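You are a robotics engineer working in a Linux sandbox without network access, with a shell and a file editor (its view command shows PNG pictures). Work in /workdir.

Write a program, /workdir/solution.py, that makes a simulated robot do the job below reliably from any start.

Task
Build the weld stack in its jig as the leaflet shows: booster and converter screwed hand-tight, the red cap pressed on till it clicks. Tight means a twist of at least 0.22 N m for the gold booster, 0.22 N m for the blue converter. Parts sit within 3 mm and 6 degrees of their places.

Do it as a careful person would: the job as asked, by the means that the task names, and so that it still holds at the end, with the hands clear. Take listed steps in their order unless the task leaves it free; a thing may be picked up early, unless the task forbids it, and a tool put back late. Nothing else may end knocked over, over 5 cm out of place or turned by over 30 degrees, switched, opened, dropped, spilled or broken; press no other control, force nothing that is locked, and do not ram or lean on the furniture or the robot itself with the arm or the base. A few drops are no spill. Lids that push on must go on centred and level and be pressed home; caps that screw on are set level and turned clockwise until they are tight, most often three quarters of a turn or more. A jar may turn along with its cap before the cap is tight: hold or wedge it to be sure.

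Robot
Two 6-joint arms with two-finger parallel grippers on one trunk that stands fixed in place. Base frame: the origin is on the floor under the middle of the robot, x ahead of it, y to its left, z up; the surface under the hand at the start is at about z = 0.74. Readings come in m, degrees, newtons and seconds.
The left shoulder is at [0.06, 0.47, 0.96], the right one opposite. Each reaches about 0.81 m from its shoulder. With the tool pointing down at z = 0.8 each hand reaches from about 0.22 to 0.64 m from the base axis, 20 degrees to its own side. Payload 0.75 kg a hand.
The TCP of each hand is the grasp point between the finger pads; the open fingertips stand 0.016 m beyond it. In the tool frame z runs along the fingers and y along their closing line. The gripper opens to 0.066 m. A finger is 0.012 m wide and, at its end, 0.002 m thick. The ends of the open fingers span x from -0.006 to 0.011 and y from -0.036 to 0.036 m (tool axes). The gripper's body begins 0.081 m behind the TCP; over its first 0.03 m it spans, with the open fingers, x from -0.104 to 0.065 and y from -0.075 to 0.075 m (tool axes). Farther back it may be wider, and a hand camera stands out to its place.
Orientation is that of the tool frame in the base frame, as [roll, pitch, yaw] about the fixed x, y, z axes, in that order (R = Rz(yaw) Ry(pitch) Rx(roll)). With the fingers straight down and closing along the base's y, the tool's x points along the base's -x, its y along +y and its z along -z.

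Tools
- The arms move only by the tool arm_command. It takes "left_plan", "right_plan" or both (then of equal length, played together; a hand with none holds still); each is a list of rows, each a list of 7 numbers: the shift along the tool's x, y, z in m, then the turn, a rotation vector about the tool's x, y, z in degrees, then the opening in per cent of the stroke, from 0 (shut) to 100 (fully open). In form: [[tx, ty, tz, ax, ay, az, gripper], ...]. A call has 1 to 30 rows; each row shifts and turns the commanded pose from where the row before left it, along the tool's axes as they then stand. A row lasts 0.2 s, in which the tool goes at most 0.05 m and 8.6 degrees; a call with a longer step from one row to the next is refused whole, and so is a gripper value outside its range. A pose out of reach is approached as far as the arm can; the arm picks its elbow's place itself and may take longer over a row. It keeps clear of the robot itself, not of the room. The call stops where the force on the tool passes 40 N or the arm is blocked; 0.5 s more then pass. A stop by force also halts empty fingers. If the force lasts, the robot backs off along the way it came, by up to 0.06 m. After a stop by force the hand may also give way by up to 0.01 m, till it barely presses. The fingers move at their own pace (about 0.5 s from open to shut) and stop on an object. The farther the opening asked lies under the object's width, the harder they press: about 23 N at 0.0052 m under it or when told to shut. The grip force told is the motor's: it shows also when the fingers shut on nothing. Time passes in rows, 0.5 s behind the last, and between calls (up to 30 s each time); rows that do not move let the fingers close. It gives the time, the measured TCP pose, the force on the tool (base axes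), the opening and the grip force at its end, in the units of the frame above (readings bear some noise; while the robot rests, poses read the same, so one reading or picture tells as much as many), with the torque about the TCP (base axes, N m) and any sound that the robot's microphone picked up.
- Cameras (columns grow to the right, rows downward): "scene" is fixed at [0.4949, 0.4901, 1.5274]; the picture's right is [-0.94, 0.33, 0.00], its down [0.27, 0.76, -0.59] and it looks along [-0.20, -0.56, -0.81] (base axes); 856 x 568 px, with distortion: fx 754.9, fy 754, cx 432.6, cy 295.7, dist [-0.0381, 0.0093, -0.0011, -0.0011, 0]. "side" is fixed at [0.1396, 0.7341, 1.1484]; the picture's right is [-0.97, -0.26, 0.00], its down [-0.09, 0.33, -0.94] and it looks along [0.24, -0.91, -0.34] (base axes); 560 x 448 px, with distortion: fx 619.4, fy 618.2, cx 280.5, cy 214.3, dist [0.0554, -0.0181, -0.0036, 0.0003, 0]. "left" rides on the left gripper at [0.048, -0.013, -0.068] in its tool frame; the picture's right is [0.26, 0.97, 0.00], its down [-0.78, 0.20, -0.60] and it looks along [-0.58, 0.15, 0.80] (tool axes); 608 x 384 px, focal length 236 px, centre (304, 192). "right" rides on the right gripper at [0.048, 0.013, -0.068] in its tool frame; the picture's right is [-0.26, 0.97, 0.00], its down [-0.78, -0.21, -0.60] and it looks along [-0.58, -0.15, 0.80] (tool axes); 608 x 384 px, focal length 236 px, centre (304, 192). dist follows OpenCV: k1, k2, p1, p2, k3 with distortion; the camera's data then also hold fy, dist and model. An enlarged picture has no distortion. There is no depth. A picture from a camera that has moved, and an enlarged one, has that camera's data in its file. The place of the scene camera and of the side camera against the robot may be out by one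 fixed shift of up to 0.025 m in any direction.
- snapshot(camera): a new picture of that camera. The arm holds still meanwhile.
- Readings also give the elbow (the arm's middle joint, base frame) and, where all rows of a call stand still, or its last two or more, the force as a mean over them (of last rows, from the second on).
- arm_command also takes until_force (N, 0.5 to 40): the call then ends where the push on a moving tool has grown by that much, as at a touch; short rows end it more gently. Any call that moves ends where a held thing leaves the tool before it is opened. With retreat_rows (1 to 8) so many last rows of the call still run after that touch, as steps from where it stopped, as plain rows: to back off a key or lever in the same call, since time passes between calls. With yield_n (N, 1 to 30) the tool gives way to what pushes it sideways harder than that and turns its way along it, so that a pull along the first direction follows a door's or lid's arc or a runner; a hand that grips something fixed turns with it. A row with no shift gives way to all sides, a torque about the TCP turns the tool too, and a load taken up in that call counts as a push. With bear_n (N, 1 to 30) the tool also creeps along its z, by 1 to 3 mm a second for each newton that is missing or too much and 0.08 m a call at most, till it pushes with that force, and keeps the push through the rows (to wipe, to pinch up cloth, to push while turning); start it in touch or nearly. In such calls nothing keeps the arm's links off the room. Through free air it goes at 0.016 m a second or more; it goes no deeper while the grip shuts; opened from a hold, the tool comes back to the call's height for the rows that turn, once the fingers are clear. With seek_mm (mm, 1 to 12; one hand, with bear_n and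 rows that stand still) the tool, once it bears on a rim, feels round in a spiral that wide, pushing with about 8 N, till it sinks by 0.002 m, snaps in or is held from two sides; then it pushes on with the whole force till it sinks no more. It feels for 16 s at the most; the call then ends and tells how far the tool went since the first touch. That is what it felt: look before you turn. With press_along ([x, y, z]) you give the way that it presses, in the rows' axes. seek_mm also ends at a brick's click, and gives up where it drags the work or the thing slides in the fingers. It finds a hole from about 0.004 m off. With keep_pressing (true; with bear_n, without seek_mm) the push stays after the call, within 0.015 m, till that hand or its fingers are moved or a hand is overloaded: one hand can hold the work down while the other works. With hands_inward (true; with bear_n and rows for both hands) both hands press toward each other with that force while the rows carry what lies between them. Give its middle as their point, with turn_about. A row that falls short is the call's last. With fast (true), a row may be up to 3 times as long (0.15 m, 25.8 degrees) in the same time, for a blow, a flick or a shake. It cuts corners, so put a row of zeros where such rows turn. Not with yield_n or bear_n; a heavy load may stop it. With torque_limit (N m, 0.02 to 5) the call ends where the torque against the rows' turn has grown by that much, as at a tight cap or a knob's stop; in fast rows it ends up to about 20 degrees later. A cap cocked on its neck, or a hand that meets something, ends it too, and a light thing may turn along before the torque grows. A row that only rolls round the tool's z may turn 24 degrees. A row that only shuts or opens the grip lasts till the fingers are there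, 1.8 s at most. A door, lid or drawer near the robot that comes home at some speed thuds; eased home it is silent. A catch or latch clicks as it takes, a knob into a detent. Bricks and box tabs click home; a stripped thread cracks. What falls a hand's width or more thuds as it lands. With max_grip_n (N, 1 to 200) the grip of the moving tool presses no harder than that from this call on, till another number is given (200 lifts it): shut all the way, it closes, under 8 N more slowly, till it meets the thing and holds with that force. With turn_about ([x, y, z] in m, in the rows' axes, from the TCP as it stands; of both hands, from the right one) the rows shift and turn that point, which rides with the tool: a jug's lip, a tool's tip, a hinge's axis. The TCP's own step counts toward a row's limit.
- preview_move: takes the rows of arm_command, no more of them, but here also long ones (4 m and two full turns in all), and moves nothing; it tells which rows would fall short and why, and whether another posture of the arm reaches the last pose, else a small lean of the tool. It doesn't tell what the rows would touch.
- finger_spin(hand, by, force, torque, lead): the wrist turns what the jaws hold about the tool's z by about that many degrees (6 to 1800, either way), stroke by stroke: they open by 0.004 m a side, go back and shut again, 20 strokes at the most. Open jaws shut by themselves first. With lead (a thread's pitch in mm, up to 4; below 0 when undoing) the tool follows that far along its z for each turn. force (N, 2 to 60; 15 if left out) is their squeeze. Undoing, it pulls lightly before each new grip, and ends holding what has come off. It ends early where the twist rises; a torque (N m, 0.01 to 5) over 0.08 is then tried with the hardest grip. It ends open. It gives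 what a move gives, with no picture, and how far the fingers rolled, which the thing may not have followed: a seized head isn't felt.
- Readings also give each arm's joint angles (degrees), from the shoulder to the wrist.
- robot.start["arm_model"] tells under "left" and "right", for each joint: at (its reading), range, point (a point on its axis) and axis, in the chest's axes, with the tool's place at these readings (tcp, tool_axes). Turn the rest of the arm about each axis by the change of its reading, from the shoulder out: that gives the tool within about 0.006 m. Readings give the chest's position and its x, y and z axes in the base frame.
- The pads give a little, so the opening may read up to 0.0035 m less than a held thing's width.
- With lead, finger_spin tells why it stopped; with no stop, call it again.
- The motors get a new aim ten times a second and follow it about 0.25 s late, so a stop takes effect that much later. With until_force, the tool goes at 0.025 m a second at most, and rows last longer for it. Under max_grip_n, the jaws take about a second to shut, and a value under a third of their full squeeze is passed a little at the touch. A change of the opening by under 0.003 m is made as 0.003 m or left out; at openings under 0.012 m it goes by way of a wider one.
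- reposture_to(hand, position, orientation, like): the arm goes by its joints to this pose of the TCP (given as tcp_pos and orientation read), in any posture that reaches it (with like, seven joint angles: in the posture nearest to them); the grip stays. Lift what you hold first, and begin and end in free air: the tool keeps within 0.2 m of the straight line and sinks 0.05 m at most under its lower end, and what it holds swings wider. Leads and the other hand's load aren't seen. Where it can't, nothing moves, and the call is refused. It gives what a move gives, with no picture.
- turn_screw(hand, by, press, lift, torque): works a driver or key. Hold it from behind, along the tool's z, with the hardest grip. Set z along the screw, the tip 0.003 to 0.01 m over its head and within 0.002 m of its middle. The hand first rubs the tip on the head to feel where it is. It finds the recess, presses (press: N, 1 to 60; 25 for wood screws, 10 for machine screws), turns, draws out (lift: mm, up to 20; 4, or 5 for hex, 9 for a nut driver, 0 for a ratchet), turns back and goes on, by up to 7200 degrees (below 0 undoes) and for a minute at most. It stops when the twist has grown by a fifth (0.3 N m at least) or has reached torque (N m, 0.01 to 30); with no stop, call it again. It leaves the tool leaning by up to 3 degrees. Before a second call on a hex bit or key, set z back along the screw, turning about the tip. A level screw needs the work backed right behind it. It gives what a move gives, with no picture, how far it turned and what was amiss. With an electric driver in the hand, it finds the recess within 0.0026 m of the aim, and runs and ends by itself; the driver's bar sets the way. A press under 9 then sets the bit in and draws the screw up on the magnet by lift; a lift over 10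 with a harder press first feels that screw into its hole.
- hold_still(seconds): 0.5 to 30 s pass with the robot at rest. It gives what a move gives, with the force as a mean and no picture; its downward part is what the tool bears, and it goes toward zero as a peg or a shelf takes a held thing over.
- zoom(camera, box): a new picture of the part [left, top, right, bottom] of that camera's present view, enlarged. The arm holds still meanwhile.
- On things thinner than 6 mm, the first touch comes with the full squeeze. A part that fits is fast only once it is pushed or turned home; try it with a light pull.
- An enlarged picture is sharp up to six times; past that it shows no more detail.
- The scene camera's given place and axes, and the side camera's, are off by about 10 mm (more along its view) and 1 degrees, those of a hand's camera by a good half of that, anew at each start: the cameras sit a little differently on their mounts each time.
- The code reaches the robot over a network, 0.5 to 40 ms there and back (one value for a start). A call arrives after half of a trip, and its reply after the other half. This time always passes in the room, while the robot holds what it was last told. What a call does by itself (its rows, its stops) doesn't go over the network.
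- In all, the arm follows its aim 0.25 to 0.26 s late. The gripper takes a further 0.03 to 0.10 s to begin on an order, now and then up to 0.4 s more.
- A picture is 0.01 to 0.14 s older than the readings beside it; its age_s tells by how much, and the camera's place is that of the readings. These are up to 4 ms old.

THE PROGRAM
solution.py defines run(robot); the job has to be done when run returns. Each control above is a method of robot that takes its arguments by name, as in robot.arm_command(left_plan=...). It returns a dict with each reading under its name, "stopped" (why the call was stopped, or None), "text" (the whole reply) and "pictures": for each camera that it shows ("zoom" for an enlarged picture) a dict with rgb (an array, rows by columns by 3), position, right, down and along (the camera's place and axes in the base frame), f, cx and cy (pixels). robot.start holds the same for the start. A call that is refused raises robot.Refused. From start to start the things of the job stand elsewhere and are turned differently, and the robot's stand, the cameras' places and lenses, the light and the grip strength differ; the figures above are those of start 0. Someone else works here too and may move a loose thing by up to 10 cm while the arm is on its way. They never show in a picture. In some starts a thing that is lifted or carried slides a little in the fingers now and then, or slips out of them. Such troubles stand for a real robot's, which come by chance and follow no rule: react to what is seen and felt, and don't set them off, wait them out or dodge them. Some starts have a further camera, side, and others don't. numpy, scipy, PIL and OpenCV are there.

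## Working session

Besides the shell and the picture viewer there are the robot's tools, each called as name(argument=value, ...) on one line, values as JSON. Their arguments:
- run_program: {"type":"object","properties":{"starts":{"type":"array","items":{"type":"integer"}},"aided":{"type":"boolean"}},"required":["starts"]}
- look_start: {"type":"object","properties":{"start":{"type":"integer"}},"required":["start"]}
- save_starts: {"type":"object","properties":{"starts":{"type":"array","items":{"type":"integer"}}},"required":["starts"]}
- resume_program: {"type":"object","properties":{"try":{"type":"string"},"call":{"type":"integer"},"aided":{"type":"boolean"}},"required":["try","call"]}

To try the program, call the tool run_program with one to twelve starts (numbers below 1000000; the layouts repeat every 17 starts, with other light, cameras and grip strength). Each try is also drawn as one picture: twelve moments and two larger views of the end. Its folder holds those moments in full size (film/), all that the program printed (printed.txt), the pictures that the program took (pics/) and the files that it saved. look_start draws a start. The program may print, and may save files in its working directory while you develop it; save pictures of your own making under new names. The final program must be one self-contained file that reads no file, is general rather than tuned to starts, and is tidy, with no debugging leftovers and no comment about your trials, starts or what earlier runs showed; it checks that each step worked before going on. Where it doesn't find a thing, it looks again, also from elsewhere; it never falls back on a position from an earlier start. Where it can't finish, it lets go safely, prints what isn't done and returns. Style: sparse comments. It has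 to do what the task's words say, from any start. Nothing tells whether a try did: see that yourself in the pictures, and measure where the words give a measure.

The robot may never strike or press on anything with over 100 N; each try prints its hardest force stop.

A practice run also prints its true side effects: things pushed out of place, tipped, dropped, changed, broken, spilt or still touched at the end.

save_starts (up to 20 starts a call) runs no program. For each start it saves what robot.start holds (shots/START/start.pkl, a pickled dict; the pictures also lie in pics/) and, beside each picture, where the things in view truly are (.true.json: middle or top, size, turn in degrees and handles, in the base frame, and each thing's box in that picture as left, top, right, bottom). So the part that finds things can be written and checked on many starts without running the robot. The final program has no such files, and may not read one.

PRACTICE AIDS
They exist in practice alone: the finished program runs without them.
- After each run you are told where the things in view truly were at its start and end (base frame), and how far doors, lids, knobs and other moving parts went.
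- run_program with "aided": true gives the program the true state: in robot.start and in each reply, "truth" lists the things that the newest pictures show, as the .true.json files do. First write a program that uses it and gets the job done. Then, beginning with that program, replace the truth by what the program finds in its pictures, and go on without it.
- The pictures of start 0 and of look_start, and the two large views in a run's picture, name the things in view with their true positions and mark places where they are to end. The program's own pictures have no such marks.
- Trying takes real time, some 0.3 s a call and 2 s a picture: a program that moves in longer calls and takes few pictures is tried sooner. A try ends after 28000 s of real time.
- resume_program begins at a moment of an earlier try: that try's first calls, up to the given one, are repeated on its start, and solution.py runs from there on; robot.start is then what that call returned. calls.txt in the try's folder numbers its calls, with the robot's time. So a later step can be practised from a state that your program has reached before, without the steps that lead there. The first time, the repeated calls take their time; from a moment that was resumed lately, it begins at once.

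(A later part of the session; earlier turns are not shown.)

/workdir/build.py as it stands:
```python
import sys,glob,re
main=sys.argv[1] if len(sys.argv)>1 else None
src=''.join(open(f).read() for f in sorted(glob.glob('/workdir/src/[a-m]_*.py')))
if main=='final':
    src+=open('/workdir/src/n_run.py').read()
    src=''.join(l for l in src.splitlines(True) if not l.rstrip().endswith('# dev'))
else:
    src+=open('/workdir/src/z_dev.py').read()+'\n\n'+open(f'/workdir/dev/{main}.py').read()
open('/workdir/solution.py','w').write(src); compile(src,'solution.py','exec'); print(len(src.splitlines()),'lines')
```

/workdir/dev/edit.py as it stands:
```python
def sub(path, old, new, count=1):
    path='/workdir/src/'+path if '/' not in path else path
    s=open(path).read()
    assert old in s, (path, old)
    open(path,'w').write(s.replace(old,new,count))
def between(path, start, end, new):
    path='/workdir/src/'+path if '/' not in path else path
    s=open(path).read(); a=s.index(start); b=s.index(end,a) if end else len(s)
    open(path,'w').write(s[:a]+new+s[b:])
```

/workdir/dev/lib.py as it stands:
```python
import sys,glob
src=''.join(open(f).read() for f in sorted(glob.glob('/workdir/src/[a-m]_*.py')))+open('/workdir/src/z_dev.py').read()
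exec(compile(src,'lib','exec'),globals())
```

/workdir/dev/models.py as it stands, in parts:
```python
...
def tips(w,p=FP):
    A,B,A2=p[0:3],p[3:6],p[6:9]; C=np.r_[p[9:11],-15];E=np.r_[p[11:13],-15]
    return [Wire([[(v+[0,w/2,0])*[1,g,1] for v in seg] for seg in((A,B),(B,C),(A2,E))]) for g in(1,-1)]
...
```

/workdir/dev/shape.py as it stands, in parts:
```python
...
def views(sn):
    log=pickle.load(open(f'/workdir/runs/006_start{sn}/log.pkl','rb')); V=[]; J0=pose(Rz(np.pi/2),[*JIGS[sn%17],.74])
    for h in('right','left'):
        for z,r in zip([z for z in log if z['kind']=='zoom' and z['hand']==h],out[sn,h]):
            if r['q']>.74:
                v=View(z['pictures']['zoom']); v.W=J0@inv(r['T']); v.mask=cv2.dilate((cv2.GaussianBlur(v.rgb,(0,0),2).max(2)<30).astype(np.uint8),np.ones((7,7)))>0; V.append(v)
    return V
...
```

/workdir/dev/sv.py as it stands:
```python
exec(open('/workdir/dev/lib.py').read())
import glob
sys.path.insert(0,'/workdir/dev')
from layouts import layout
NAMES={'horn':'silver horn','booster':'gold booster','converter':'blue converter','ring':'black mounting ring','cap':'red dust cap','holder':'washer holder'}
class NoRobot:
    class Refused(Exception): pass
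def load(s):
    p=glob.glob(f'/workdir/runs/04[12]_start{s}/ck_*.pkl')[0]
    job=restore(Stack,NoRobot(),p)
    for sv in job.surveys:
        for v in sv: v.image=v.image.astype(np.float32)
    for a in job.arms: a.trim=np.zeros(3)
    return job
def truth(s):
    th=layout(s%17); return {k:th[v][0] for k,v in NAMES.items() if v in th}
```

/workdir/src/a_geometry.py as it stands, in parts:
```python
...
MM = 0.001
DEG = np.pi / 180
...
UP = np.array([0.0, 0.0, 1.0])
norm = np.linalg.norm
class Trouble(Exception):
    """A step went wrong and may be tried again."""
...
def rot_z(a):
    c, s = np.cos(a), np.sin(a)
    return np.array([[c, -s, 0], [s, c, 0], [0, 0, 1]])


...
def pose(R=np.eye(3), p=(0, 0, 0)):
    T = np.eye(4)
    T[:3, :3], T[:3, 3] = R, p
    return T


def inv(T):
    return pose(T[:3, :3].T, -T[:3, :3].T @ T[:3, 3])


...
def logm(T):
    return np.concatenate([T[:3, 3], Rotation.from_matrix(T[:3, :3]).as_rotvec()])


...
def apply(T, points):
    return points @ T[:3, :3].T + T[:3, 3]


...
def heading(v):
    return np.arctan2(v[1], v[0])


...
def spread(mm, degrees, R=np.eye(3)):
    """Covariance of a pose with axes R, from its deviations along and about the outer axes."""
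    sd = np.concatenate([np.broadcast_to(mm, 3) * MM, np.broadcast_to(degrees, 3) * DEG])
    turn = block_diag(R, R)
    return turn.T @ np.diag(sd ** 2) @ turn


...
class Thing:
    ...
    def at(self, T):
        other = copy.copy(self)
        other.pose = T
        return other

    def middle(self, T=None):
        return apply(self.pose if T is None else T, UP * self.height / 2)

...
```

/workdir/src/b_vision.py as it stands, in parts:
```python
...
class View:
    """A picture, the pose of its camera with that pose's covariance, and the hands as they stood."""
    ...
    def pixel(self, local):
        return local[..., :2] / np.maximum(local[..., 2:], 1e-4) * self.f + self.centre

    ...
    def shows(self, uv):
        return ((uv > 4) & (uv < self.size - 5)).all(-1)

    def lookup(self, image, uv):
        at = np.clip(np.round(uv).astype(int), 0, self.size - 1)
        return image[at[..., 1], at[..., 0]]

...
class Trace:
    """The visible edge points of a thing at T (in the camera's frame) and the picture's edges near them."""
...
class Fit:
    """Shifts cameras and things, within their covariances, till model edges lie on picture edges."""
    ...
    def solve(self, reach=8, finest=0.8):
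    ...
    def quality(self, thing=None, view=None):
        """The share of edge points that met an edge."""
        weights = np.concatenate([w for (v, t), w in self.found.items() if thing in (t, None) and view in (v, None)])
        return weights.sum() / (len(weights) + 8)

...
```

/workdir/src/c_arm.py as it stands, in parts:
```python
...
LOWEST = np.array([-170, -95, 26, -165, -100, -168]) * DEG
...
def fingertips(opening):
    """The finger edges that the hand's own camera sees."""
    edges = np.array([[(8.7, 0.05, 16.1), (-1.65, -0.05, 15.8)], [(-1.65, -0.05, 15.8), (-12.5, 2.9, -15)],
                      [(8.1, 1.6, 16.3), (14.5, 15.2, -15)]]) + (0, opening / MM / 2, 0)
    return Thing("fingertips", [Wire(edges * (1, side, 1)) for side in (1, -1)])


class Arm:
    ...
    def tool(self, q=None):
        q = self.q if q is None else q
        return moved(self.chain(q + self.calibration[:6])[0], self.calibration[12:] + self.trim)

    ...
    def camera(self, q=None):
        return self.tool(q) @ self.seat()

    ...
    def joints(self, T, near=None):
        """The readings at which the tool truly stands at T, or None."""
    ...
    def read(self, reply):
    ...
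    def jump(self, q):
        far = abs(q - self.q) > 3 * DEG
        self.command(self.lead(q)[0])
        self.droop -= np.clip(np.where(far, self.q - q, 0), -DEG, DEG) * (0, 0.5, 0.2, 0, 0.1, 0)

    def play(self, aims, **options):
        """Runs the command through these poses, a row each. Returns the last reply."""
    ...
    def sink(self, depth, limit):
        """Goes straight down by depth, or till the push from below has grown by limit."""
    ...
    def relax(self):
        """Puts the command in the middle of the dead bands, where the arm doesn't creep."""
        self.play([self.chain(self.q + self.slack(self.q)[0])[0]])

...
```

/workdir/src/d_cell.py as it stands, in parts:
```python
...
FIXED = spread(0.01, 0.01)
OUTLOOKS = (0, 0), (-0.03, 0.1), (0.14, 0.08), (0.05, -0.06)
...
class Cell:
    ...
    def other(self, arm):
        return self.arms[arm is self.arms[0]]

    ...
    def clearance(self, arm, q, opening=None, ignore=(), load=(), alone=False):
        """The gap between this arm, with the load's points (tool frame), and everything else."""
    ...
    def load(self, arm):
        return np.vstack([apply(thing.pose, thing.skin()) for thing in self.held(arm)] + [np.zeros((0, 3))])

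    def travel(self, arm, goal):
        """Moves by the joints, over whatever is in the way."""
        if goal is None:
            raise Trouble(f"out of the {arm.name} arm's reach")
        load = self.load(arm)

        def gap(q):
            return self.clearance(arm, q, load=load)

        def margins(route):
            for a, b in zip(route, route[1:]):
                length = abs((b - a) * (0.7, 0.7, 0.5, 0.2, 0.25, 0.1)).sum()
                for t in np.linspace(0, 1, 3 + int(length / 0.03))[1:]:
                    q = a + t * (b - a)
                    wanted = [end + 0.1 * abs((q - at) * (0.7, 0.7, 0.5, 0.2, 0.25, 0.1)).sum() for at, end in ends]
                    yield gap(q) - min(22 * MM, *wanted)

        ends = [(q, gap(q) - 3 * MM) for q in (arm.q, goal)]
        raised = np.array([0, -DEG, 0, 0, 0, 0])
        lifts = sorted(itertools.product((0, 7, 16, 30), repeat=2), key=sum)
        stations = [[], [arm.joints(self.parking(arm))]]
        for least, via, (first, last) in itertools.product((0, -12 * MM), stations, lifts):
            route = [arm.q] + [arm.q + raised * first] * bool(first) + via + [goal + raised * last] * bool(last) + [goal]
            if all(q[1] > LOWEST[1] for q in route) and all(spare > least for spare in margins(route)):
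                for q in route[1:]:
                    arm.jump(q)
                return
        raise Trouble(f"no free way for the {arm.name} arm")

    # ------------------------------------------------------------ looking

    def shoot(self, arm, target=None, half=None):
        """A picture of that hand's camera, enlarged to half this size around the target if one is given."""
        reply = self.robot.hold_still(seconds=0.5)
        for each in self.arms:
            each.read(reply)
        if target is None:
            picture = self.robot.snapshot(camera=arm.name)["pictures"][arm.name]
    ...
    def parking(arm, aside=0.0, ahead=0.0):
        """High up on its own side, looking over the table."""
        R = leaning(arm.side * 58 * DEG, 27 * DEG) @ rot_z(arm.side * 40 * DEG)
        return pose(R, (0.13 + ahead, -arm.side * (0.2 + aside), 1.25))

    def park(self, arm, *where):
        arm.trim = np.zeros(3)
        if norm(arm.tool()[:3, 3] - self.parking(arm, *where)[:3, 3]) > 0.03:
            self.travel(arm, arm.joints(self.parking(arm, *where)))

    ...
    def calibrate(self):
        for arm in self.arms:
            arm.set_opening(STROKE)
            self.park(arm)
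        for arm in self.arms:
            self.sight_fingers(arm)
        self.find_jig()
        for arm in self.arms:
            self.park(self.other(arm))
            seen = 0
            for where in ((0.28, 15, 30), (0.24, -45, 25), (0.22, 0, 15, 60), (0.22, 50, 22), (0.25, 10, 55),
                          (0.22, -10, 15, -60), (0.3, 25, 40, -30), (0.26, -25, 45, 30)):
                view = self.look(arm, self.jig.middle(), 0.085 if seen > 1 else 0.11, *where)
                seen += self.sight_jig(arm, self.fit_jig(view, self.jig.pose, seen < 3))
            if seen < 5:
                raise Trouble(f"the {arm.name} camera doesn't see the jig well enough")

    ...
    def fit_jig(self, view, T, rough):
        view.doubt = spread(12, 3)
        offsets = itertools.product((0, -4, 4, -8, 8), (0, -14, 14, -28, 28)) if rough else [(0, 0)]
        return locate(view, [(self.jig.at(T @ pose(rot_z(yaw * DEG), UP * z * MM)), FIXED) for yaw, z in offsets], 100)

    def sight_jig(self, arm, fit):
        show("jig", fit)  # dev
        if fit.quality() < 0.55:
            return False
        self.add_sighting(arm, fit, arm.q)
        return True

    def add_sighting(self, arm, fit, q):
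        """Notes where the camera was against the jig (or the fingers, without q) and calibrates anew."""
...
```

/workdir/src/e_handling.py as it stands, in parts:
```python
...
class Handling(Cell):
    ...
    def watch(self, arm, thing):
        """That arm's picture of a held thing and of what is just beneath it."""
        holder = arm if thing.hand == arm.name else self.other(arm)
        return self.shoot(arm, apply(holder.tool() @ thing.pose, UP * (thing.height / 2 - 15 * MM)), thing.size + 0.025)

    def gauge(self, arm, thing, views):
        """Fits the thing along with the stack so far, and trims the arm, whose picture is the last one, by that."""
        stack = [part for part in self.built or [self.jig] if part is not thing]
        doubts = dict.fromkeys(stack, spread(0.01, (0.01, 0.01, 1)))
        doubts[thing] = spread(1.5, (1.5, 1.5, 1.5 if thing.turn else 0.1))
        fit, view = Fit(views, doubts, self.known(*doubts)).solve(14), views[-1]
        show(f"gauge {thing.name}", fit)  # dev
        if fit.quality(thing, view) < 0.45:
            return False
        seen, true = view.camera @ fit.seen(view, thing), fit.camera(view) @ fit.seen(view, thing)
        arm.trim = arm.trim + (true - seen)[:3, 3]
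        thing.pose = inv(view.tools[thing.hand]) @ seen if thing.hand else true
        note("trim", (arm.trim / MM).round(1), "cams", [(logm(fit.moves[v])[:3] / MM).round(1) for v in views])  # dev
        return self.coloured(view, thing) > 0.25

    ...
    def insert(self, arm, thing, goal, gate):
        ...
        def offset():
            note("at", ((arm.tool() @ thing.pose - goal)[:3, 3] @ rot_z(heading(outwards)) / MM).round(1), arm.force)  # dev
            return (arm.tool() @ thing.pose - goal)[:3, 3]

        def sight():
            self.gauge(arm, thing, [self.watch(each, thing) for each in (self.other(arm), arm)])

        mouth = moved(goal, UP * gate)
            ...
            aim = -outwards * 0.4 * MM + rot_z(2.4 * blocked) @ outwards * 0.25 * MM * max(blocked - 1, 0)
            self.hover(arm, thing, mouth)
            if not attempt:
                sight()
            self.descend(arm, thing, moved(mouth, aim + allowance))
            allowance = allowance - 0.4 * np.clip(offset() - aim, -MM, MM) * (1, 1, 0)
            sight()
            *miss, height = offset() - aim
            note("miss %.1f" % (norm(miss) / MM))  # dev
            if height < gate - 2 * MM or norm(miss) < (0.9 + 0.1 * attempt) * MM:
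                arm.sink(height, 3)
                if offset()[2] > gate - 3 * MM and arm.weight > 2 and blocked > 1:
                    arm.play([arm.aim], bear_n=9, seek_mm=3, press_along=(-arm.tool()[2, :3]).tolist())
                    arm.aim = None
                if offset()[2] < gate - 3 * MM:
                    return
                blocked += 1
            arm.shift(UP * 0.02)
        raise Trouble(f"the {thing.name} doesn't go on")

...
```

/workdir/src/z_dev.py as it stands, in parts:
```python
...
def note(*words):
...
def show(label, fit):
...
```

View /tmp/mont.png

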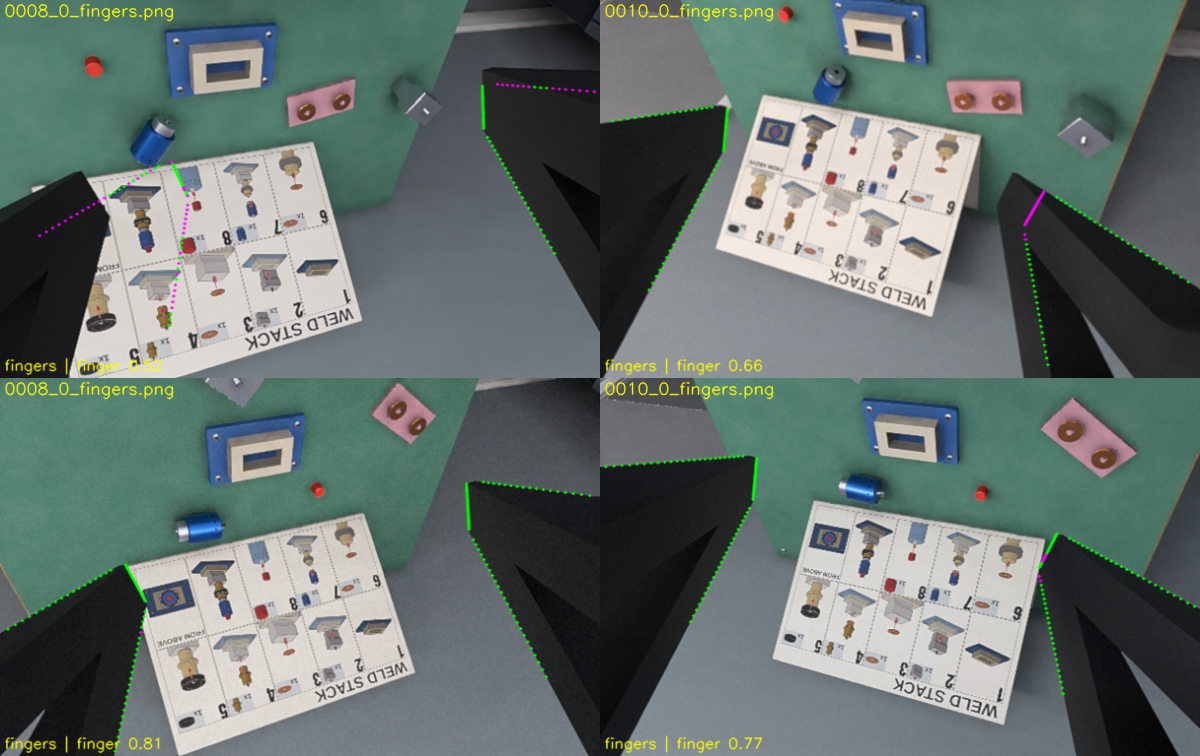

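```bash
cd /workdir && cat > /tmp/e.py <<'E'
exec(open('/workdir/dev/edit.py').read())
between('d_cell.py','    def sight_fingers(','    def fit_jig(','''    @staticmethod
    def fit_fingers(view, tips):
        """Tries the camera all round its given place, till the fingers' edges lie on the outline of what is darkest."""
        light = view.image.max(2)
        dark = cv2.morphologyEx((light < 1.7 * np.percentile(light, 10)).astype(np.uint8), cv2.MORPH_OPEN, np.ones((5, 5)))
        off = sum(cv2.distanceTransform(side, cv2.DIST_L2, 3) for side in (dark, 1 - dark))
        T = inv(view.camera) @ tips.pose
        points = apply(T, Trace(view, tips, T, [], 0).points)
        shifts = np.array(list(itertools.product(np.arange(-21, 22, 1.5), repeat=3))) * MM
        uv = view.pixel(points - shifts[:, None])
        score = (view.lookup(1 / (1 + (off / 6) ** 2), uv) * view.shows(uv)).sum(1)
        fits = []
        for _ in range(8):
            best, start = shifts[score.argmax()], copy.copy(view)
            start.camera, start.doubt = view.camera @ pose(p=best), spread(7, 0.7)
            fits.append(Fit([start], {tips: FIXED}).solve(12))
            score[norm(shifts - best, axis=1) < 4 * MM] = 0
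        return max(fits, key=Fit.quality)

    def sight_fingers(self, arm):
        for where in OUTLOOKS:
            self.park(arm, *where)
            view = self.shoot(arm, apply(arm.tool(), UP * 8 * MM), 42 * MM)
            fit = self.fit_fingers(view, fingertips(arm.opening).at(arm.tool()))
            show("fingers", fit)  # dev
            if fit.quality() > 0.74:
                return self.add_sighting(arm, fit, None)
        raise Trouble(f"the {arm.name} camera doesn't show its fingers")

''')
E
python3 /tmp/e.py; cat > dev/ev_fingers.py <<'E'
exec(open('/workdir/dev/sv.py').read())
import json
job=load(17)
for d in sorted(glob.glob('/workdir/runs/04[1-4]_start*')):
    out=[]
    for arm,f in zip(job.arms,sorted(glob.glob(d+'/pics/*zoom.json'))[:2]):
        p=json.load(open(f)); p['rgb']=cv2.imread(f[:-4]+'png')[:,:,::-1]
        v=View(p,arm.mount,spread(1,1),[]); t0=time.time()
        fit=job.fit_fingers(v,fingertips(0.066).at(np.eye(4)))
        out.append('%.2f %s'%(fit.quality(),(logm(inv(arm.mount)@fit.camera(fit.views[0]))[:3]/MM).round().astype(int)))
    print(d[-2:],*out,end=' | ')
print(time.time()-t0)
E
python3 dev/ev_fingers.py
```

```text
17 0.82 [  2   0 -10] 0.82 [ -4   4 -10] | 18 0.81 [ 4  3 -5] 0.81 [ 0  4 11] | 19 0.81 [-2 -3  2] 0.82 [ 0 -1  5] | 20 0.81 [2 1 8] 0.81 [12  4  6] | 21 0.82 [0 1 4] 0.82 [-1  3 -2] | 22 0.81 [ 4 -4  6] 0.82 [-3 -6 -9] | 23 0.82 [  3  -1 -13] 0.82 [-5  3 -5] | 24 0.81 [ -7  -1 -10] 0.81 [  1   0 -14] | 25 0.82 [4 1 0] 0.82 [ 2 -3 -2] | 26 0.82 [ 1 -4 -5] 0.81 [ 2 -5  6] | 27 0.81 [ 2  3 -2] 0.81 [ 2  4 12] | 28 0.82 [-3  4  4] 0.82 [  3  -4 -13] | 29 0.81 [1 2 3] 0.80 [2 3 2] | 30 0.80 [ 0 -2 -8] 0.81 [ 2 -4 -5] | 31 0.82 [-5  2  4] 0.82 [5 1 0] | 32 0.82 [ 4 -2 -5] 0.82 [-4 -1 -4] | 33 0.82 [3 1 1] 0.82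 [-4 -2 -4] | 35 0.82 [ 0  3 -2] 0.82 [-4 -3 -2] | 37 0.82 [-2 -1 -4] 0.81 [-3  3 -3] | 38 0.82 [-2  0  3] 0.81 [ 1 -4  7] | 40 0.81 [-7 -1  9] 0.80 [2 0 1] | 42 0.82 [ 5 -5 -5] 0.82 [ 3  2 -1] | 46 0.81 [ 5  5 -3] 0.82 [ 1  5 -8] | 51 0.81 [-2 -6 10] 0.82 [-5  0  4] | 53 0.81 [-1 -4  5] 0.81 [2 4 7] | 56 0.81 [ 2  3 12] 0.81 [  3   3 -10] | 58 0.80 [2 1 5] 0.82 [ 1 -5  4] | 59 0.80 [-9  3 -1] 0.82 [ 0 -5  0] | 60 0.80 [ 0 -4 12] 0.82 [ 8 -1 -2] | 61 0.82 [ -2   0 -11] 0.79 [-1 -1  2] | 62 0.81 [4 3 0] 0.82 [-6 -1  8] | 64 0.82 [-1 -1  3] 0.82 [1 5 1] | 65 0.81 [ 0 -2  2] 0.77 [-2  4 -9] | 66 0.82 [-2  0 -8] 0.82 [-7  1  4] | 67 0.81 [ 3 -1 16] 0.82 [  6   1 -14] | 0.33188819885253906
```

```bash
cd /workdir && cat > /tmp/e.py <<'E'
exec(open('/workdir/dev/edit.py').read())
sub('d_cell.py','''            if seen < 5:
''','''            self.park(arm)
            seen += self.sight_jig(arm, self.fit_jig(self.shoot(arm, self.jig.middle(), 0.085), self.jig.pose, False))
            if seen < 6:
''')
sub('d_cell.py','''            self.park(self.other(arm))
            seen = 0
''','''            self.park(self.other(arm))
            seen = 0
''')
between('d_cell.py','    def travel(self','    # ------------------------------------------------------------ looking','''    def travel(self, arm, goal):
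        """Moves by the joints, over whatever is in the way, and gently if the hand holds something."""
        if goal is None:
            raise Trouble(f"out of the {arm.name} arm's reach")
        load = self.load(arm)

        def gap(q):
            return self.clearance(arm, q, load=load)

        def length(a, b):
            return abs((b - a) * (0.7, 0.7, 0.5, 0.2, 0.25, 0.1)).sum()

        def points(route, spacing):
            for a, b in zip(route, route[1:]):
                yield from np.linspace(a, b, 2 + int(length(a, b) / spacing))[1:]

        def spare(q):
            return gap(q) - min(22 * MM, *(end + 0.1 * length(q, at) for at, end in ends))

        ends = [(q, gap(q) - 3 * MM) for q in (arm.q, goal)]
        raised = np.array([0, -DEG, 0, 0, 0, 0])
        lifts = sorted(itertools.product((0, 7, 16, 30), repeat=2), key=sum)
        stations = [[], [arm.joints(self.parking(arm))]]
        for least, via, (first, last) in itertools.product((0, -12 * MM), stations, lifts):
            route = [arm.q] + [arm.q + raised * first] * bool(first) + via + [goal + raised * last] * bool(last) + [goal]
            if all(q[1] > LOWEST[1] for q in route) and all(spare(q) > least for q in points(route, 0.025)):
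                for q in points(route, 0.05 if len(load) else np.inf):
                    arm.jump(q)
                return
        raise Trouble(f"no free way for the {arm.name} arm")

''')
sub('e_handling.py','''        if fit.quality(thing, view) < 0.45:
            return False
''','''        if min(fit.quality(thing, view), *(fit.quality(view=each) for each in views)) < 0.47:
            return False
''')
sub('e_handling.py','''            self.gauge(arm, thing, [self.watch(each, thing) for each in (self.other(arm), arm)])
''','''            views = [self.watch(each, thing) for each in (self.other(arm), arm)]
            return self.gauge(arm, thing, views) or self.gauge(arm, thing, views[1:])

        def entered():
            return offset()[2] < gate - 4 * MM and norm(offset()[:2]) < 4 * MM
''')
sub('e_handling.py','''                if offset()[2] > gate - 3 * MM and arm.weight > 2 and blocked > 1:
                    arm.play([arm.aim], bear_n=9, seek_mm=3, press_along=(-arm.tool()[2, :3]).tolist())
                    arm.aim = None
                if offset()[2] < gate - 3 * MM:
                    return
''','''                if not entered() and arm.weight > 2 and blocked > 2:
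                    arm.play([arm.aim], bear_n=9, seek_mm=3, press_along=(-arm.tool()[2, :3]).tolist())
                    arm.aim = None
                    arm.relax()
                if entered() and sight() and entered():
                    return
''')
sub('e_handling.py','''            note("at", ((arm.tool() @ thing.pose - goal)[:3, 3] @ rot_z(heading(outwards)) / MM).round(1), arm.force)  # dev
''','')
sub('e_handling.py','''            note("miss %.1f" % (norm(miss) / MM))  # dev
''','''            note("miss %.1f" % (norm(miss) / MM), (offset() @ rot_z(heading(outwards)) / MM).round(1))  # dev
''')
sub('e_handling.py','''                arm.sink(height, 3)
''','''                arm.sink(height, 3)
                note("at", (offset() @ rot_z(heading(outwards)) / MM).round(1), arm.force)  # dev
''')
E
python3 /tmp/e.py; python3 build.py full; awk '/plan cap/{f=1} f' runs/044_start65/log.txt | grep "miss\| at \|trim" | cut -c1-110 | head -40;  awk '/plan second/{f=1} f&&/CHECKP/{exit} f' runs/044_start64/log.txt | grep "miss\| at \|trim" | cut -c1-110 | uniq
```

```text
1886 lines
[1194 1508s] short -0.5 miss [ 2.1 -0.1  0.4 -0.  -0.4 -0.1]
[1210 1522s] trim [-0.8 -0.2 -0.1] cams [array([ 0.1, -0.2,  0.1]), array([-0.5, -0.2, -0.3])]
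[1220 1535s] at [-2.1  0.1  9.9] [-3.97  4.72 -1.49]
[1224 1537s] trim [-0.7 -0.3 -0.2] cams [array([ 0. ,  0. , -0.2]), array([-0.1, -0. ,  0.2])]
[1224 1537s] at [-1.6  0.  10.1] [-2.9   3.86 -1.1 ]
[1224 1537s] miss 1.2
[1241 1556s] at [-1.   0.3 10.2] [-2.7   3.22 -0.29]
[1245 1558s] trim [-0.5 -0.2 -0.3] cams [array([-0. , -0. , -0.2]), array([ 0.1, -0.1,  0.1])]
[1245 1558s] at [-1.7  0.1 10.9] [-2.21  2.99 -0.29]
[1245 1558s] miss 1.3
[1261 1576s] at [-1.1 -0.4  9.9] [-2.92  3.86 -0.7 ]
[1265 1578s] trim [-0.3 -0.2 -0.3] cams [array([-0. ,  0. , -0.3]), array([ 0. , -0. ,  0.1])]
[1265 1578s] at [-2.1 -0.4 10.8] [-2.74  3.06 -0.76]
[1265 1578s] miss 1.7
[1284 1601s] at [0.  0.2 9.9] [-3.6   4.44 -0.83]
[1288 1603s] trim [-0.4 -0.4 -0.3] cams [array([ 0. , -0. , -0.2]), array([-0.2, -0. ,  0. ])]
[1288 1603s] at [-0.5 -0.3 10.8] [-3.25  3.54 -0.67]
[1288 1603s] miss 0.3
[1295 1613s] at [ 1.3 -0.7  9.4] [0.2  0.69 2.71]
[1295 1613s] at [ 1.3 -0.7  9.4] [0.2  0.69 2.71]
[1314 1635s] at [-0.5  0.1 10.1] [-2.    2.53 -0.1 ]
[1318 1637s] trim [-0.7 -0.2 -0.4] cams [array([-0. , -0. , -0.2]), array([-0. , -0.2, -0.3])]
[1318 1637s] at [-1.7 -0.2 10.5] [-1.79  2.3  -0.26]
[1318 1637s] miss 1.3
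[1338 1661s] at [-0.5  0.2  9. ] [-1.61  1.97  0.2 ]
[1342 1663s] trim [-0.5 -0.3 -0.4] cams [array([-0. , -0. , -0.2]), array([-0. ,  0. ,  0.2])]
[1342 1663s] at [-1.1 -0.   9.5] [-1.24  2.02  0.26]
[1342 1663s] miss 0.7
[1351 1675s] at [ 1.1 -0.2  0.9] [ 1.7  -0.98  6.33]
[1351 1675s] at [ 1.1 -0.2  0.9] [ 1.7  -0.98  6.33]
[1360 1686s] trim [-0.6 -0.6 -0.1] cams [array([ 0.1, -0.4, -0.4]), array([-0.6,  0.1,  0.5])]
[1400 1740s] trim [-0.5  0.9 -0.2] cams [array([ 0.3, -0.1,  0. ]), array([0.7, 0. , 0.8])]
[791 980s] short -0.0 miss [ 0.  -0.2  0.  -0.1  0.1  0.1]
[804 992s] trim [ 1.1 -0.8  0. ] cams [array([ 0.3,  0.6, -0.1]), array([0.2, 0.2, 1.3])]
[814 1006s] at [-0.7 -0.7 13.8] [-1.2   1.3   0.74]
[818 1008s] trim [ 0.5 -0.2  0.6] cams [array([ 0.4,  0.6, -0.3]), array([-0.2,  0.6, -0.9])]
[818 1008s] at [-0.9 -0.9 13.2] [0.04 0.34 0.89]
[818 1008s] miss 1.0
[838 1030s] at [-0.6 -0.3 12.8] [-2.57  3.56  0.06]
[842 1032s] trim [ 0.5 -0.4  0.5] cams [array([ 0.3,  0.6, -0.3]), array([-0.1,  0. ,  0.2])]
[842 1032s] at [-1.6 -0.4 13.1] [-2.31  3.17  0.61]
[842 1032s] miss 1.3
[859 1050s] at [-0.7  0.1 12.6] [-2.43  3.39  0.43]
[863 1052s] trim [ 0.6 -0.2  0.3] cams [array([ 0.4,  0.6, -0.4]), array([ 0.2, -0.1,  0. ])]
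[863 1052s] at [-1.9  0.3 12.8] [-2.24  2.8   0.33]
[863 1052s] miss 1.5
[886 1080s] at [ 0.3  0.6 13.9] [-0.25  0.56  0.93]
[890 1082s] trim [ 0.6 -0.2  0.5] cams [array([ 0.3,  0.7, -0.4]), array([-0.1,  0.3, -0. ])]
[890 1082s] at [-1.2  0.4 13.4] [-0.07  0.11  0.66]
[890 1082s] miss 0.9
[903 1100s] at [0.9 0.4 5.8] [-0.16  0.44  4.19]
[912 1110s] trim [0.5 0.2 0.1] cams [array([-0.1,  0.8,  0.3]), array([0.2, 0.4, 0. ])]
```

```bash
cd /workdir && ls && wc -l src/* && cat src/a_geometry.py
```

```text
build.py
dev
pics
runs
shots
solution.py
src
src_bak_038
src_bak_043
start0
  301 src/a_geometry.py
  220 src/b_vision.py
  280 src/c_arm.py
  439 src/d_cell.py
  294 src/e_handling.py
  227 src/f_stack.py
   20 src/n_run.py
   99 src/z_dev.py
 1880 total
"""Builds the weld stack in its jig: horn, washer, booster, ring, washer, converter, cap.

The arms are calibrated against the jig, which also fixes the frame used throughout.
Things are found by colour and measured by fitting their edges. One hand works while the
other one's camera watches from the side.
"""
import copy
import functools
import itertools

import cv2
import numpy as np
from scipy.linalg import block_diag
from scipy.optimize import least_squares
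from scipy.spatial import ConvexHull
from scipy.spatial.transform import Rotation

MM = 0.001
DEG = np.pi / 180
TABLE = 0.74
UP = np.array([0.0, 0.0, 1.0])
norm = np.linalg.norm


class Trouble(Exception):
    """A step went wrong and may be tried again."""


# ---------------------------------------------------------------- poses

def rot_x(a):
    c, s = np.cos(a), np.sin(a)
    return np.array([[1, 0, 0], [0, c, -s], [0, s, c]])


def rot_y(a):
    c, s = np.cos(a), np.sin(a)
    return np.array([[c, 0, s], [0, 1, 0], [-s, 0, c]])


def rot_z(a):
    c, s = np.cos(a), np.sin(a)
    return np.array([[c, -s, 0], [s, c, 0], [0, 0, 1]])


def rot(vector):
    return cv2.Rodrigues(np.array(vector, float))[0]


def pose(R=np.eye(3), p=(0, 0, 0)):
    T = np.eye(4)
    T[:3, :3], T[:3, 3] = R, p
    return T


def inv(T):
    return pose(T[:3, :3].T, -T[:3, :3].T @ T[:3, 3])


def expm(x):
    return pose(rot(x[3:]), x[:3])


def logm(T):
    return np.concatenate([T[:3, 3], Rotation.from_matrix(T[:3, :3]).as_rotvec()])


def moved(T, shift):
    return pose(T[:3, :3], T[:3, 3] + shift)


def apply(T, points):
    return points @ T[:3, :3].T + T[:3, 3]


def unit(v):
    return v / (norm(v, axis=-1, keepdims=True) + 1e-12)


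def heading(v):
    return np.arctan2(v[1], v[0])


def angle(a, b):
    return np.arctan2(norm(np.cross(a, b)), a @ b)


def leaning(azimuth, tilt):
    """Tool axes with the fingers tilted from straight down towards azimuth, camera beneath."""
    return rot_z(azimuth) @ rot_y(np.pi - tilt)


def spread(mm, degrees, R=np.eye(3)):
    """Covariance of a pose with axes R, from its deviations along and about the outer axes."""
    sd = np.concatenate([np.broadcast_to(mm, 3) * MM, np.broadcast_to(degrees, 3) * DEG])
    turn = block_diag(R, R)
    return turn.T @ np.diag(sd ** 2) @ turn


# ---------------------------------------------------------------- shapes

class Profile:
    """A solid given by a closed outline in mm that runs from the bottom outwards and up."""

    def __init__(self, outline, at=(0, 0), faint=()):
        self.outline = np.array(outline, float) * MM
        self.at = np.array([*at, 0]) * MM
        self.faint = faint
        self.sides = list(zip(self.outline, np.roll(self.outline, -1, 0)))
        half = np.broadcast_to(self.outline[:, :-1].max(0), 2)
        self.box = np.array([[*-half, self.outline[:, -1].min()], [*half, self.outline[:, -1].max()]])

    def blocks(self, start, way, length):
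        start = start - self.at
        ends = (self.box[:, None] - start) / np.where(abs(way) < 1e-9, 1e-9, way)
        near = np.maximum(ends.min(0).max(1), 1.2 * MM)
        far = np.minimum(ends.max(0).min(1), length)
        hit = far > near
        steps = near[hit, None] + (far - near)[hit, None] * np.linspace(0.02, 0.99, 28) ** 1.4
        points = start[hit, None] + way[hit, None] * steps[..., None]
        inside = np.zeros(steps.shape, bool)
        z = points[..., 2]
        for a, b in self.sides:
            if a[-1] != b[-1]:
                section = a + ((z - a[-1]) / (b[-1] - a[-1]))[..., None] * (b - a)
                inside ^= ((a[-1] > z) != (b[-1] > z)) & self.within(points, section)
        hit[hit] = inside.any(1)
        return hit


class Lathe(Profile):
    """Outline of (radius, z)."""

    @staticmethod
    def within(points, section):
        return np.hypot(points[..., 0], points[..., 1]) < section[..., 0]

    def edges(self, eye):
        eye = eye - self.at
        turn = np.arange(48) * 2 * np.pi / 48
        ring = np.stack([np.cos(turn), np.sin(turn), 0 * turn], 1)
        along = np.linspace(0.08, 0.92, 12)[:, None]
        normals = [unit(np.array([b[1] - a[1], a[0] - b[0]])) for a, b in self.sides]
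        for i, ((r, z), (r2, z2)) in enumerate(self.sides):
            if r > 0 and i not in self.faint:
                points = ring * r + UP * z
                facing = [((ring * n[0] + UP * n[1]) * (eye - points)).sum(1) > 0
                          for n in (normals[i - 1], normals[i])]
                shown = facing[0] | facing[1]
                yield points[shown] + self.at, ring[shown] @ rot_z(np.pi / 2).T
            if r == r2 and z2 - z > 3 * MM and r < norm(eye[:2]):
                for side in (1, -1):
                    out = rot_z(heading(eye) + side * np.arccos(r / norm(eye[:2])))[:, 0]
                    yield out * r + UP * (z + along * (z2 - z)) + self.at, np.tile(UP, (12, 1))


class Block(Profile):
    """Outline of (half length, half width, z)."""

    @staticmethod
    def within(points, section):
        return (abs(points[..., :2]) < section[..., :2]).all(-1)

    def edges(self, eye):
        axes = np.eye(3)

        def shown(point, *faces):
            for i, k, side in faces:
                a, b = self.sides[i]
                if (eye - point) @ (axes[k] * side * (b[2] - a[2]) + UP * (a[k] - b[k])) > 0:
                    return True
            return False

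        across, along = np.linspace(-0.88, 0.88, 16)[:, None], np.linspace(0.15, 0.85, 6)[:, None]
        for i, (a, b) in enumerate(self.sides):
            if a[0] == 0:
                continue
            for k, side in itertools.product((0, 1), (1, -1)):
                middle = axes[k] * side * a[k] + UP * a[2]
                if i not in self.faint and shown(middle, (i - 1, k, side), (i, k, side)):
                    yield middle + across * axes[1 - k] * a[1 - k], np.tile(axes[1 - k], (16, 1))
            for corner in itertools.product((1, -1), (1, -1), (1,)):
                if abs(b[2] - a[2]) > 4 * MM and shown(a * corner, (i, 0, corner[0]), (i, 1, corner[1])):
                    yield (a + along * (b - a)) * corner, np.tile(unit((b - a) * corner), (6, 1))


class Wire:
    """Straight edges between pairs of points in mm."""

    def __init__(self, pairs):
        self.pairs = np.array(pairs, float) * MM

    def edges(self, eye):
        for a, b in self.pairs:
            yield a + np.linspace(0.06, 0.94, 24)[:, None] * (b - a), np.tile(unit(b - a), (24, 1))

    def blocks(self, start, way, length):
        return np.zeros(len(start), bool)


class Hull:
    """A convex piece of the hand, from sections (z, x from, x to, y from, y to) in mm."""

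    def __init__(self, *sections):
        rings = np.array([[(x0, y0, z), (x1, y0, z), (x1, y1, z), (x0, y1, z)]
                          for z, x0, x1, y0, y1 in sections], float) * MM
        self.planes = ConvexHull(rings.reshape(-1, 3)).equations
        pairs = [(ring[k - 1], ring[k]) for ring in rings[[0, -1]] for k in range(4)]
        pairs += [pair for a, b in zip(rings, rings[1:]) for pair in zip(a, b)]
        points = [np.linspace(a, b, 2 + int(norm(b - a) / (8 * MM - 0.15 * a[2]))) for a, b in pairs]
        self.points = np.unique(np.vstack(points).round(5), axis=0)

    def blocks(self, start, way, length):
        depth = start @ self.planes[:, :3].T + self.planes[:, 3] - 0.7 * MM
        rate = way @ self.planes[:, :3].T
        cross = -depth / np.where(abs(rate) < 1e-9, 1e-9, rate)
        near = np.where(rate < 0, cross, 0).max(1)
        far = np.where(rate >= 0, cross, np.inf).min(1)
        return np.maximum(near, 0) < np.minimum(far, length)


# ---------------------------------------------------------------- the things

class Thing:
    """Its pose is in the jig-fixed base frame or, while a hand holds it, in that tool's frame."""

    def __init__(self, name, solids, bounds=(), colour=None, rests=(pose(),), turn=0):
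        self.name, self.solids, self.colour, self.rests, self.turn = name, solids, colour, rests, turn
        self.bounds = np.array(bounds, float) * MM
        self.height = max((b[-1] for b in self.bounds), default=0)
        self.radius = max((np.hypot(b[0], b[1]) + b[2] for b in self.bounds), default=0)
        self.size = np.hypot(self.radius, self.height / 2)
        self.pose = self.hand = self.taken_at = None

    def at(self, T):
        other = copy.copy(self)
        other.pose = T
        return other

    def middle(self, T=None):
        return apply(self.pose if T is None else T, UP * self.height / 2)

    def upright(self):
        return self.pose[2, 2] > 0.99

    def alike(self, T):
        """The poses in which it looks as it does at T."""
        return [T @ pose(rot_z(turn * DEG)) for turn in range(0, 360, self.turn or 10)]

    def skin(self):
        """Points on its bounds (half length, half width, rounding, z from, z to), in its own frame."""
        turn = np.arange(12) * np.pi / 6 + 0.01
        ring = np.stack([np.cos(turn), np.sin(turn)], 1)
        return np.array([(*xy, z) for hx, hy, r, *zs in self.bounds for z in zs
                         for xy in np.sign(ring) * (hx, hy) + ring * r])

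    def distance(self, points):
        local = apply(inv(self.pose), points)[:, None]
        half, rounding, low, high = self.bounds[:, :2], *self.bounds[:, 2:].T
        off = abs(local[..., :2]) - half
        flat = norm(np.maximum(off, 0), axis=2) + np.minimum(off.max(2), 0) - rounding
        tall = np.maximum(low - local[..., 2], local[..., 2] - high)
        outside = np.hypot(np.maximum(flat, 0), np.maximum(tall, 0))
        return (outside + np.minimum(np.maximum(flat, tall), 0)).min(1)


def lying(tilt, height):
    return pose(rot_y(tilt * DEG), UP * height * MM)


def make_things():
    jig = Thing("jig", [
        Block([(0, 0, 0.7), (68, 45, 0.7), (68, 45, 8.7), (67, 44, 9.7), (0, 0, 9.7)], faint=(2, 3)),
        Block([(28.5, 13.5, 9.7), (44.05, 28.05, 9.7), (44.05, 28.05, 29.6), (28.5, 13.5, 29.6)]),
        *[Lathe([(0, 9.7), (4.75, 10.8), (4.25, 11.8), (0, 11.7)], at, faint=(2,))
          for at in itertools.product((58, -58), (33, -33))]],
        [(68, 45, 0, 0, 12), (44, 28, 0, 10, 30)], "blue", turn=180)
    horn = Thing("horn", [
        Block([(0, 0, 0), (27.85, 12.85, 0), (27.85, 12.85, 31), (28, 21, 38.8), (28, 21, 63),
               (27, 20, 64), (0, 0, 64)], faint=(2,)),
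        Lathe([(0, 64), (3.85, 64), (3.85, 75.8), (2.85, 76.8), (0, 76.8)])],
        [(28, 13, 0, 0, 35), (28, 21, 0, 35, 64), (0, 0, 4, 64, 77)], "grey", turn=180)
    booster = Thing("booster", [
        Lathe([(0, 10), (3.9, 10), (3.9, 0), (14.8, 0), (14.8, 27), (22.7, 27), (22.7, 32.7), (16.7, 32.7),
               (16.7, 62.5), (15.3, 63.9), (3.8, 63.9), (3.8, 75.6), (2.6, 76.8), (0, 76.8)], faint=(1,))],
        [(0, 0, 15, 0, 27), (0, 0, 23, 27, 33), (0, 0, 17, 33, 64), (0, 0, 4, 64, 77)], "gold",
        (lying(101.8, 28.5), pose()))
    converter = Thing("converter", [
        Lathe([(0, 10), (3.9, 10), (3.9, 0), (14.9, 0), (14.9, 13.6), (18.9, 13.6), (20.75, 15.5),
               (20.75, 62.5), (19.25, 64), (4.75, 64), (4.75, 74.2), (0, 74.2)], faint=(1,))],
        [(0, 0, 15, 0, 14), (0, 0, 21, 14, 64), (0, 0, 5, 64, 74)], "blue", (lying(90, 20.7), pose()))
    ring = Thing("ring", [Lathe([(17.5, 0), (26.8, 0), (26.8, 13.7), (17.5, 13.7)])],
                 [(0, 0, 27, 0, 14)], "dark")
    cap = Thing("cap", [Lathe([(0, 0), (8.9, 0), (8.9, 15), (8, 15.9), (0, 15.9)])],
                [(0, 0, 9, 0, 16)], "red")
    washers = [Thing(f"{which} washer", [Lathe([(4.35, 0), (14.6, 0), (14.6, 1.8), (4.35, 1.8)])],
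                     [(0, 0, 15, 0, 2)], "copper") for which in ("first", "second")]
    holder = Thing("holder", [Block([(0, 0, 0), (55, 28, 0), (55, 28, 5), (0, 0, 5)])],
                   [(55, 28, 0, 0, 5)], "pink", turn=180)
    leaflet = Thing("leaflet", [], [(100, 215, 0, 0, 330)])
    return jig, horn, booster, converter, ring, cap, washers, holder, leaflet
```

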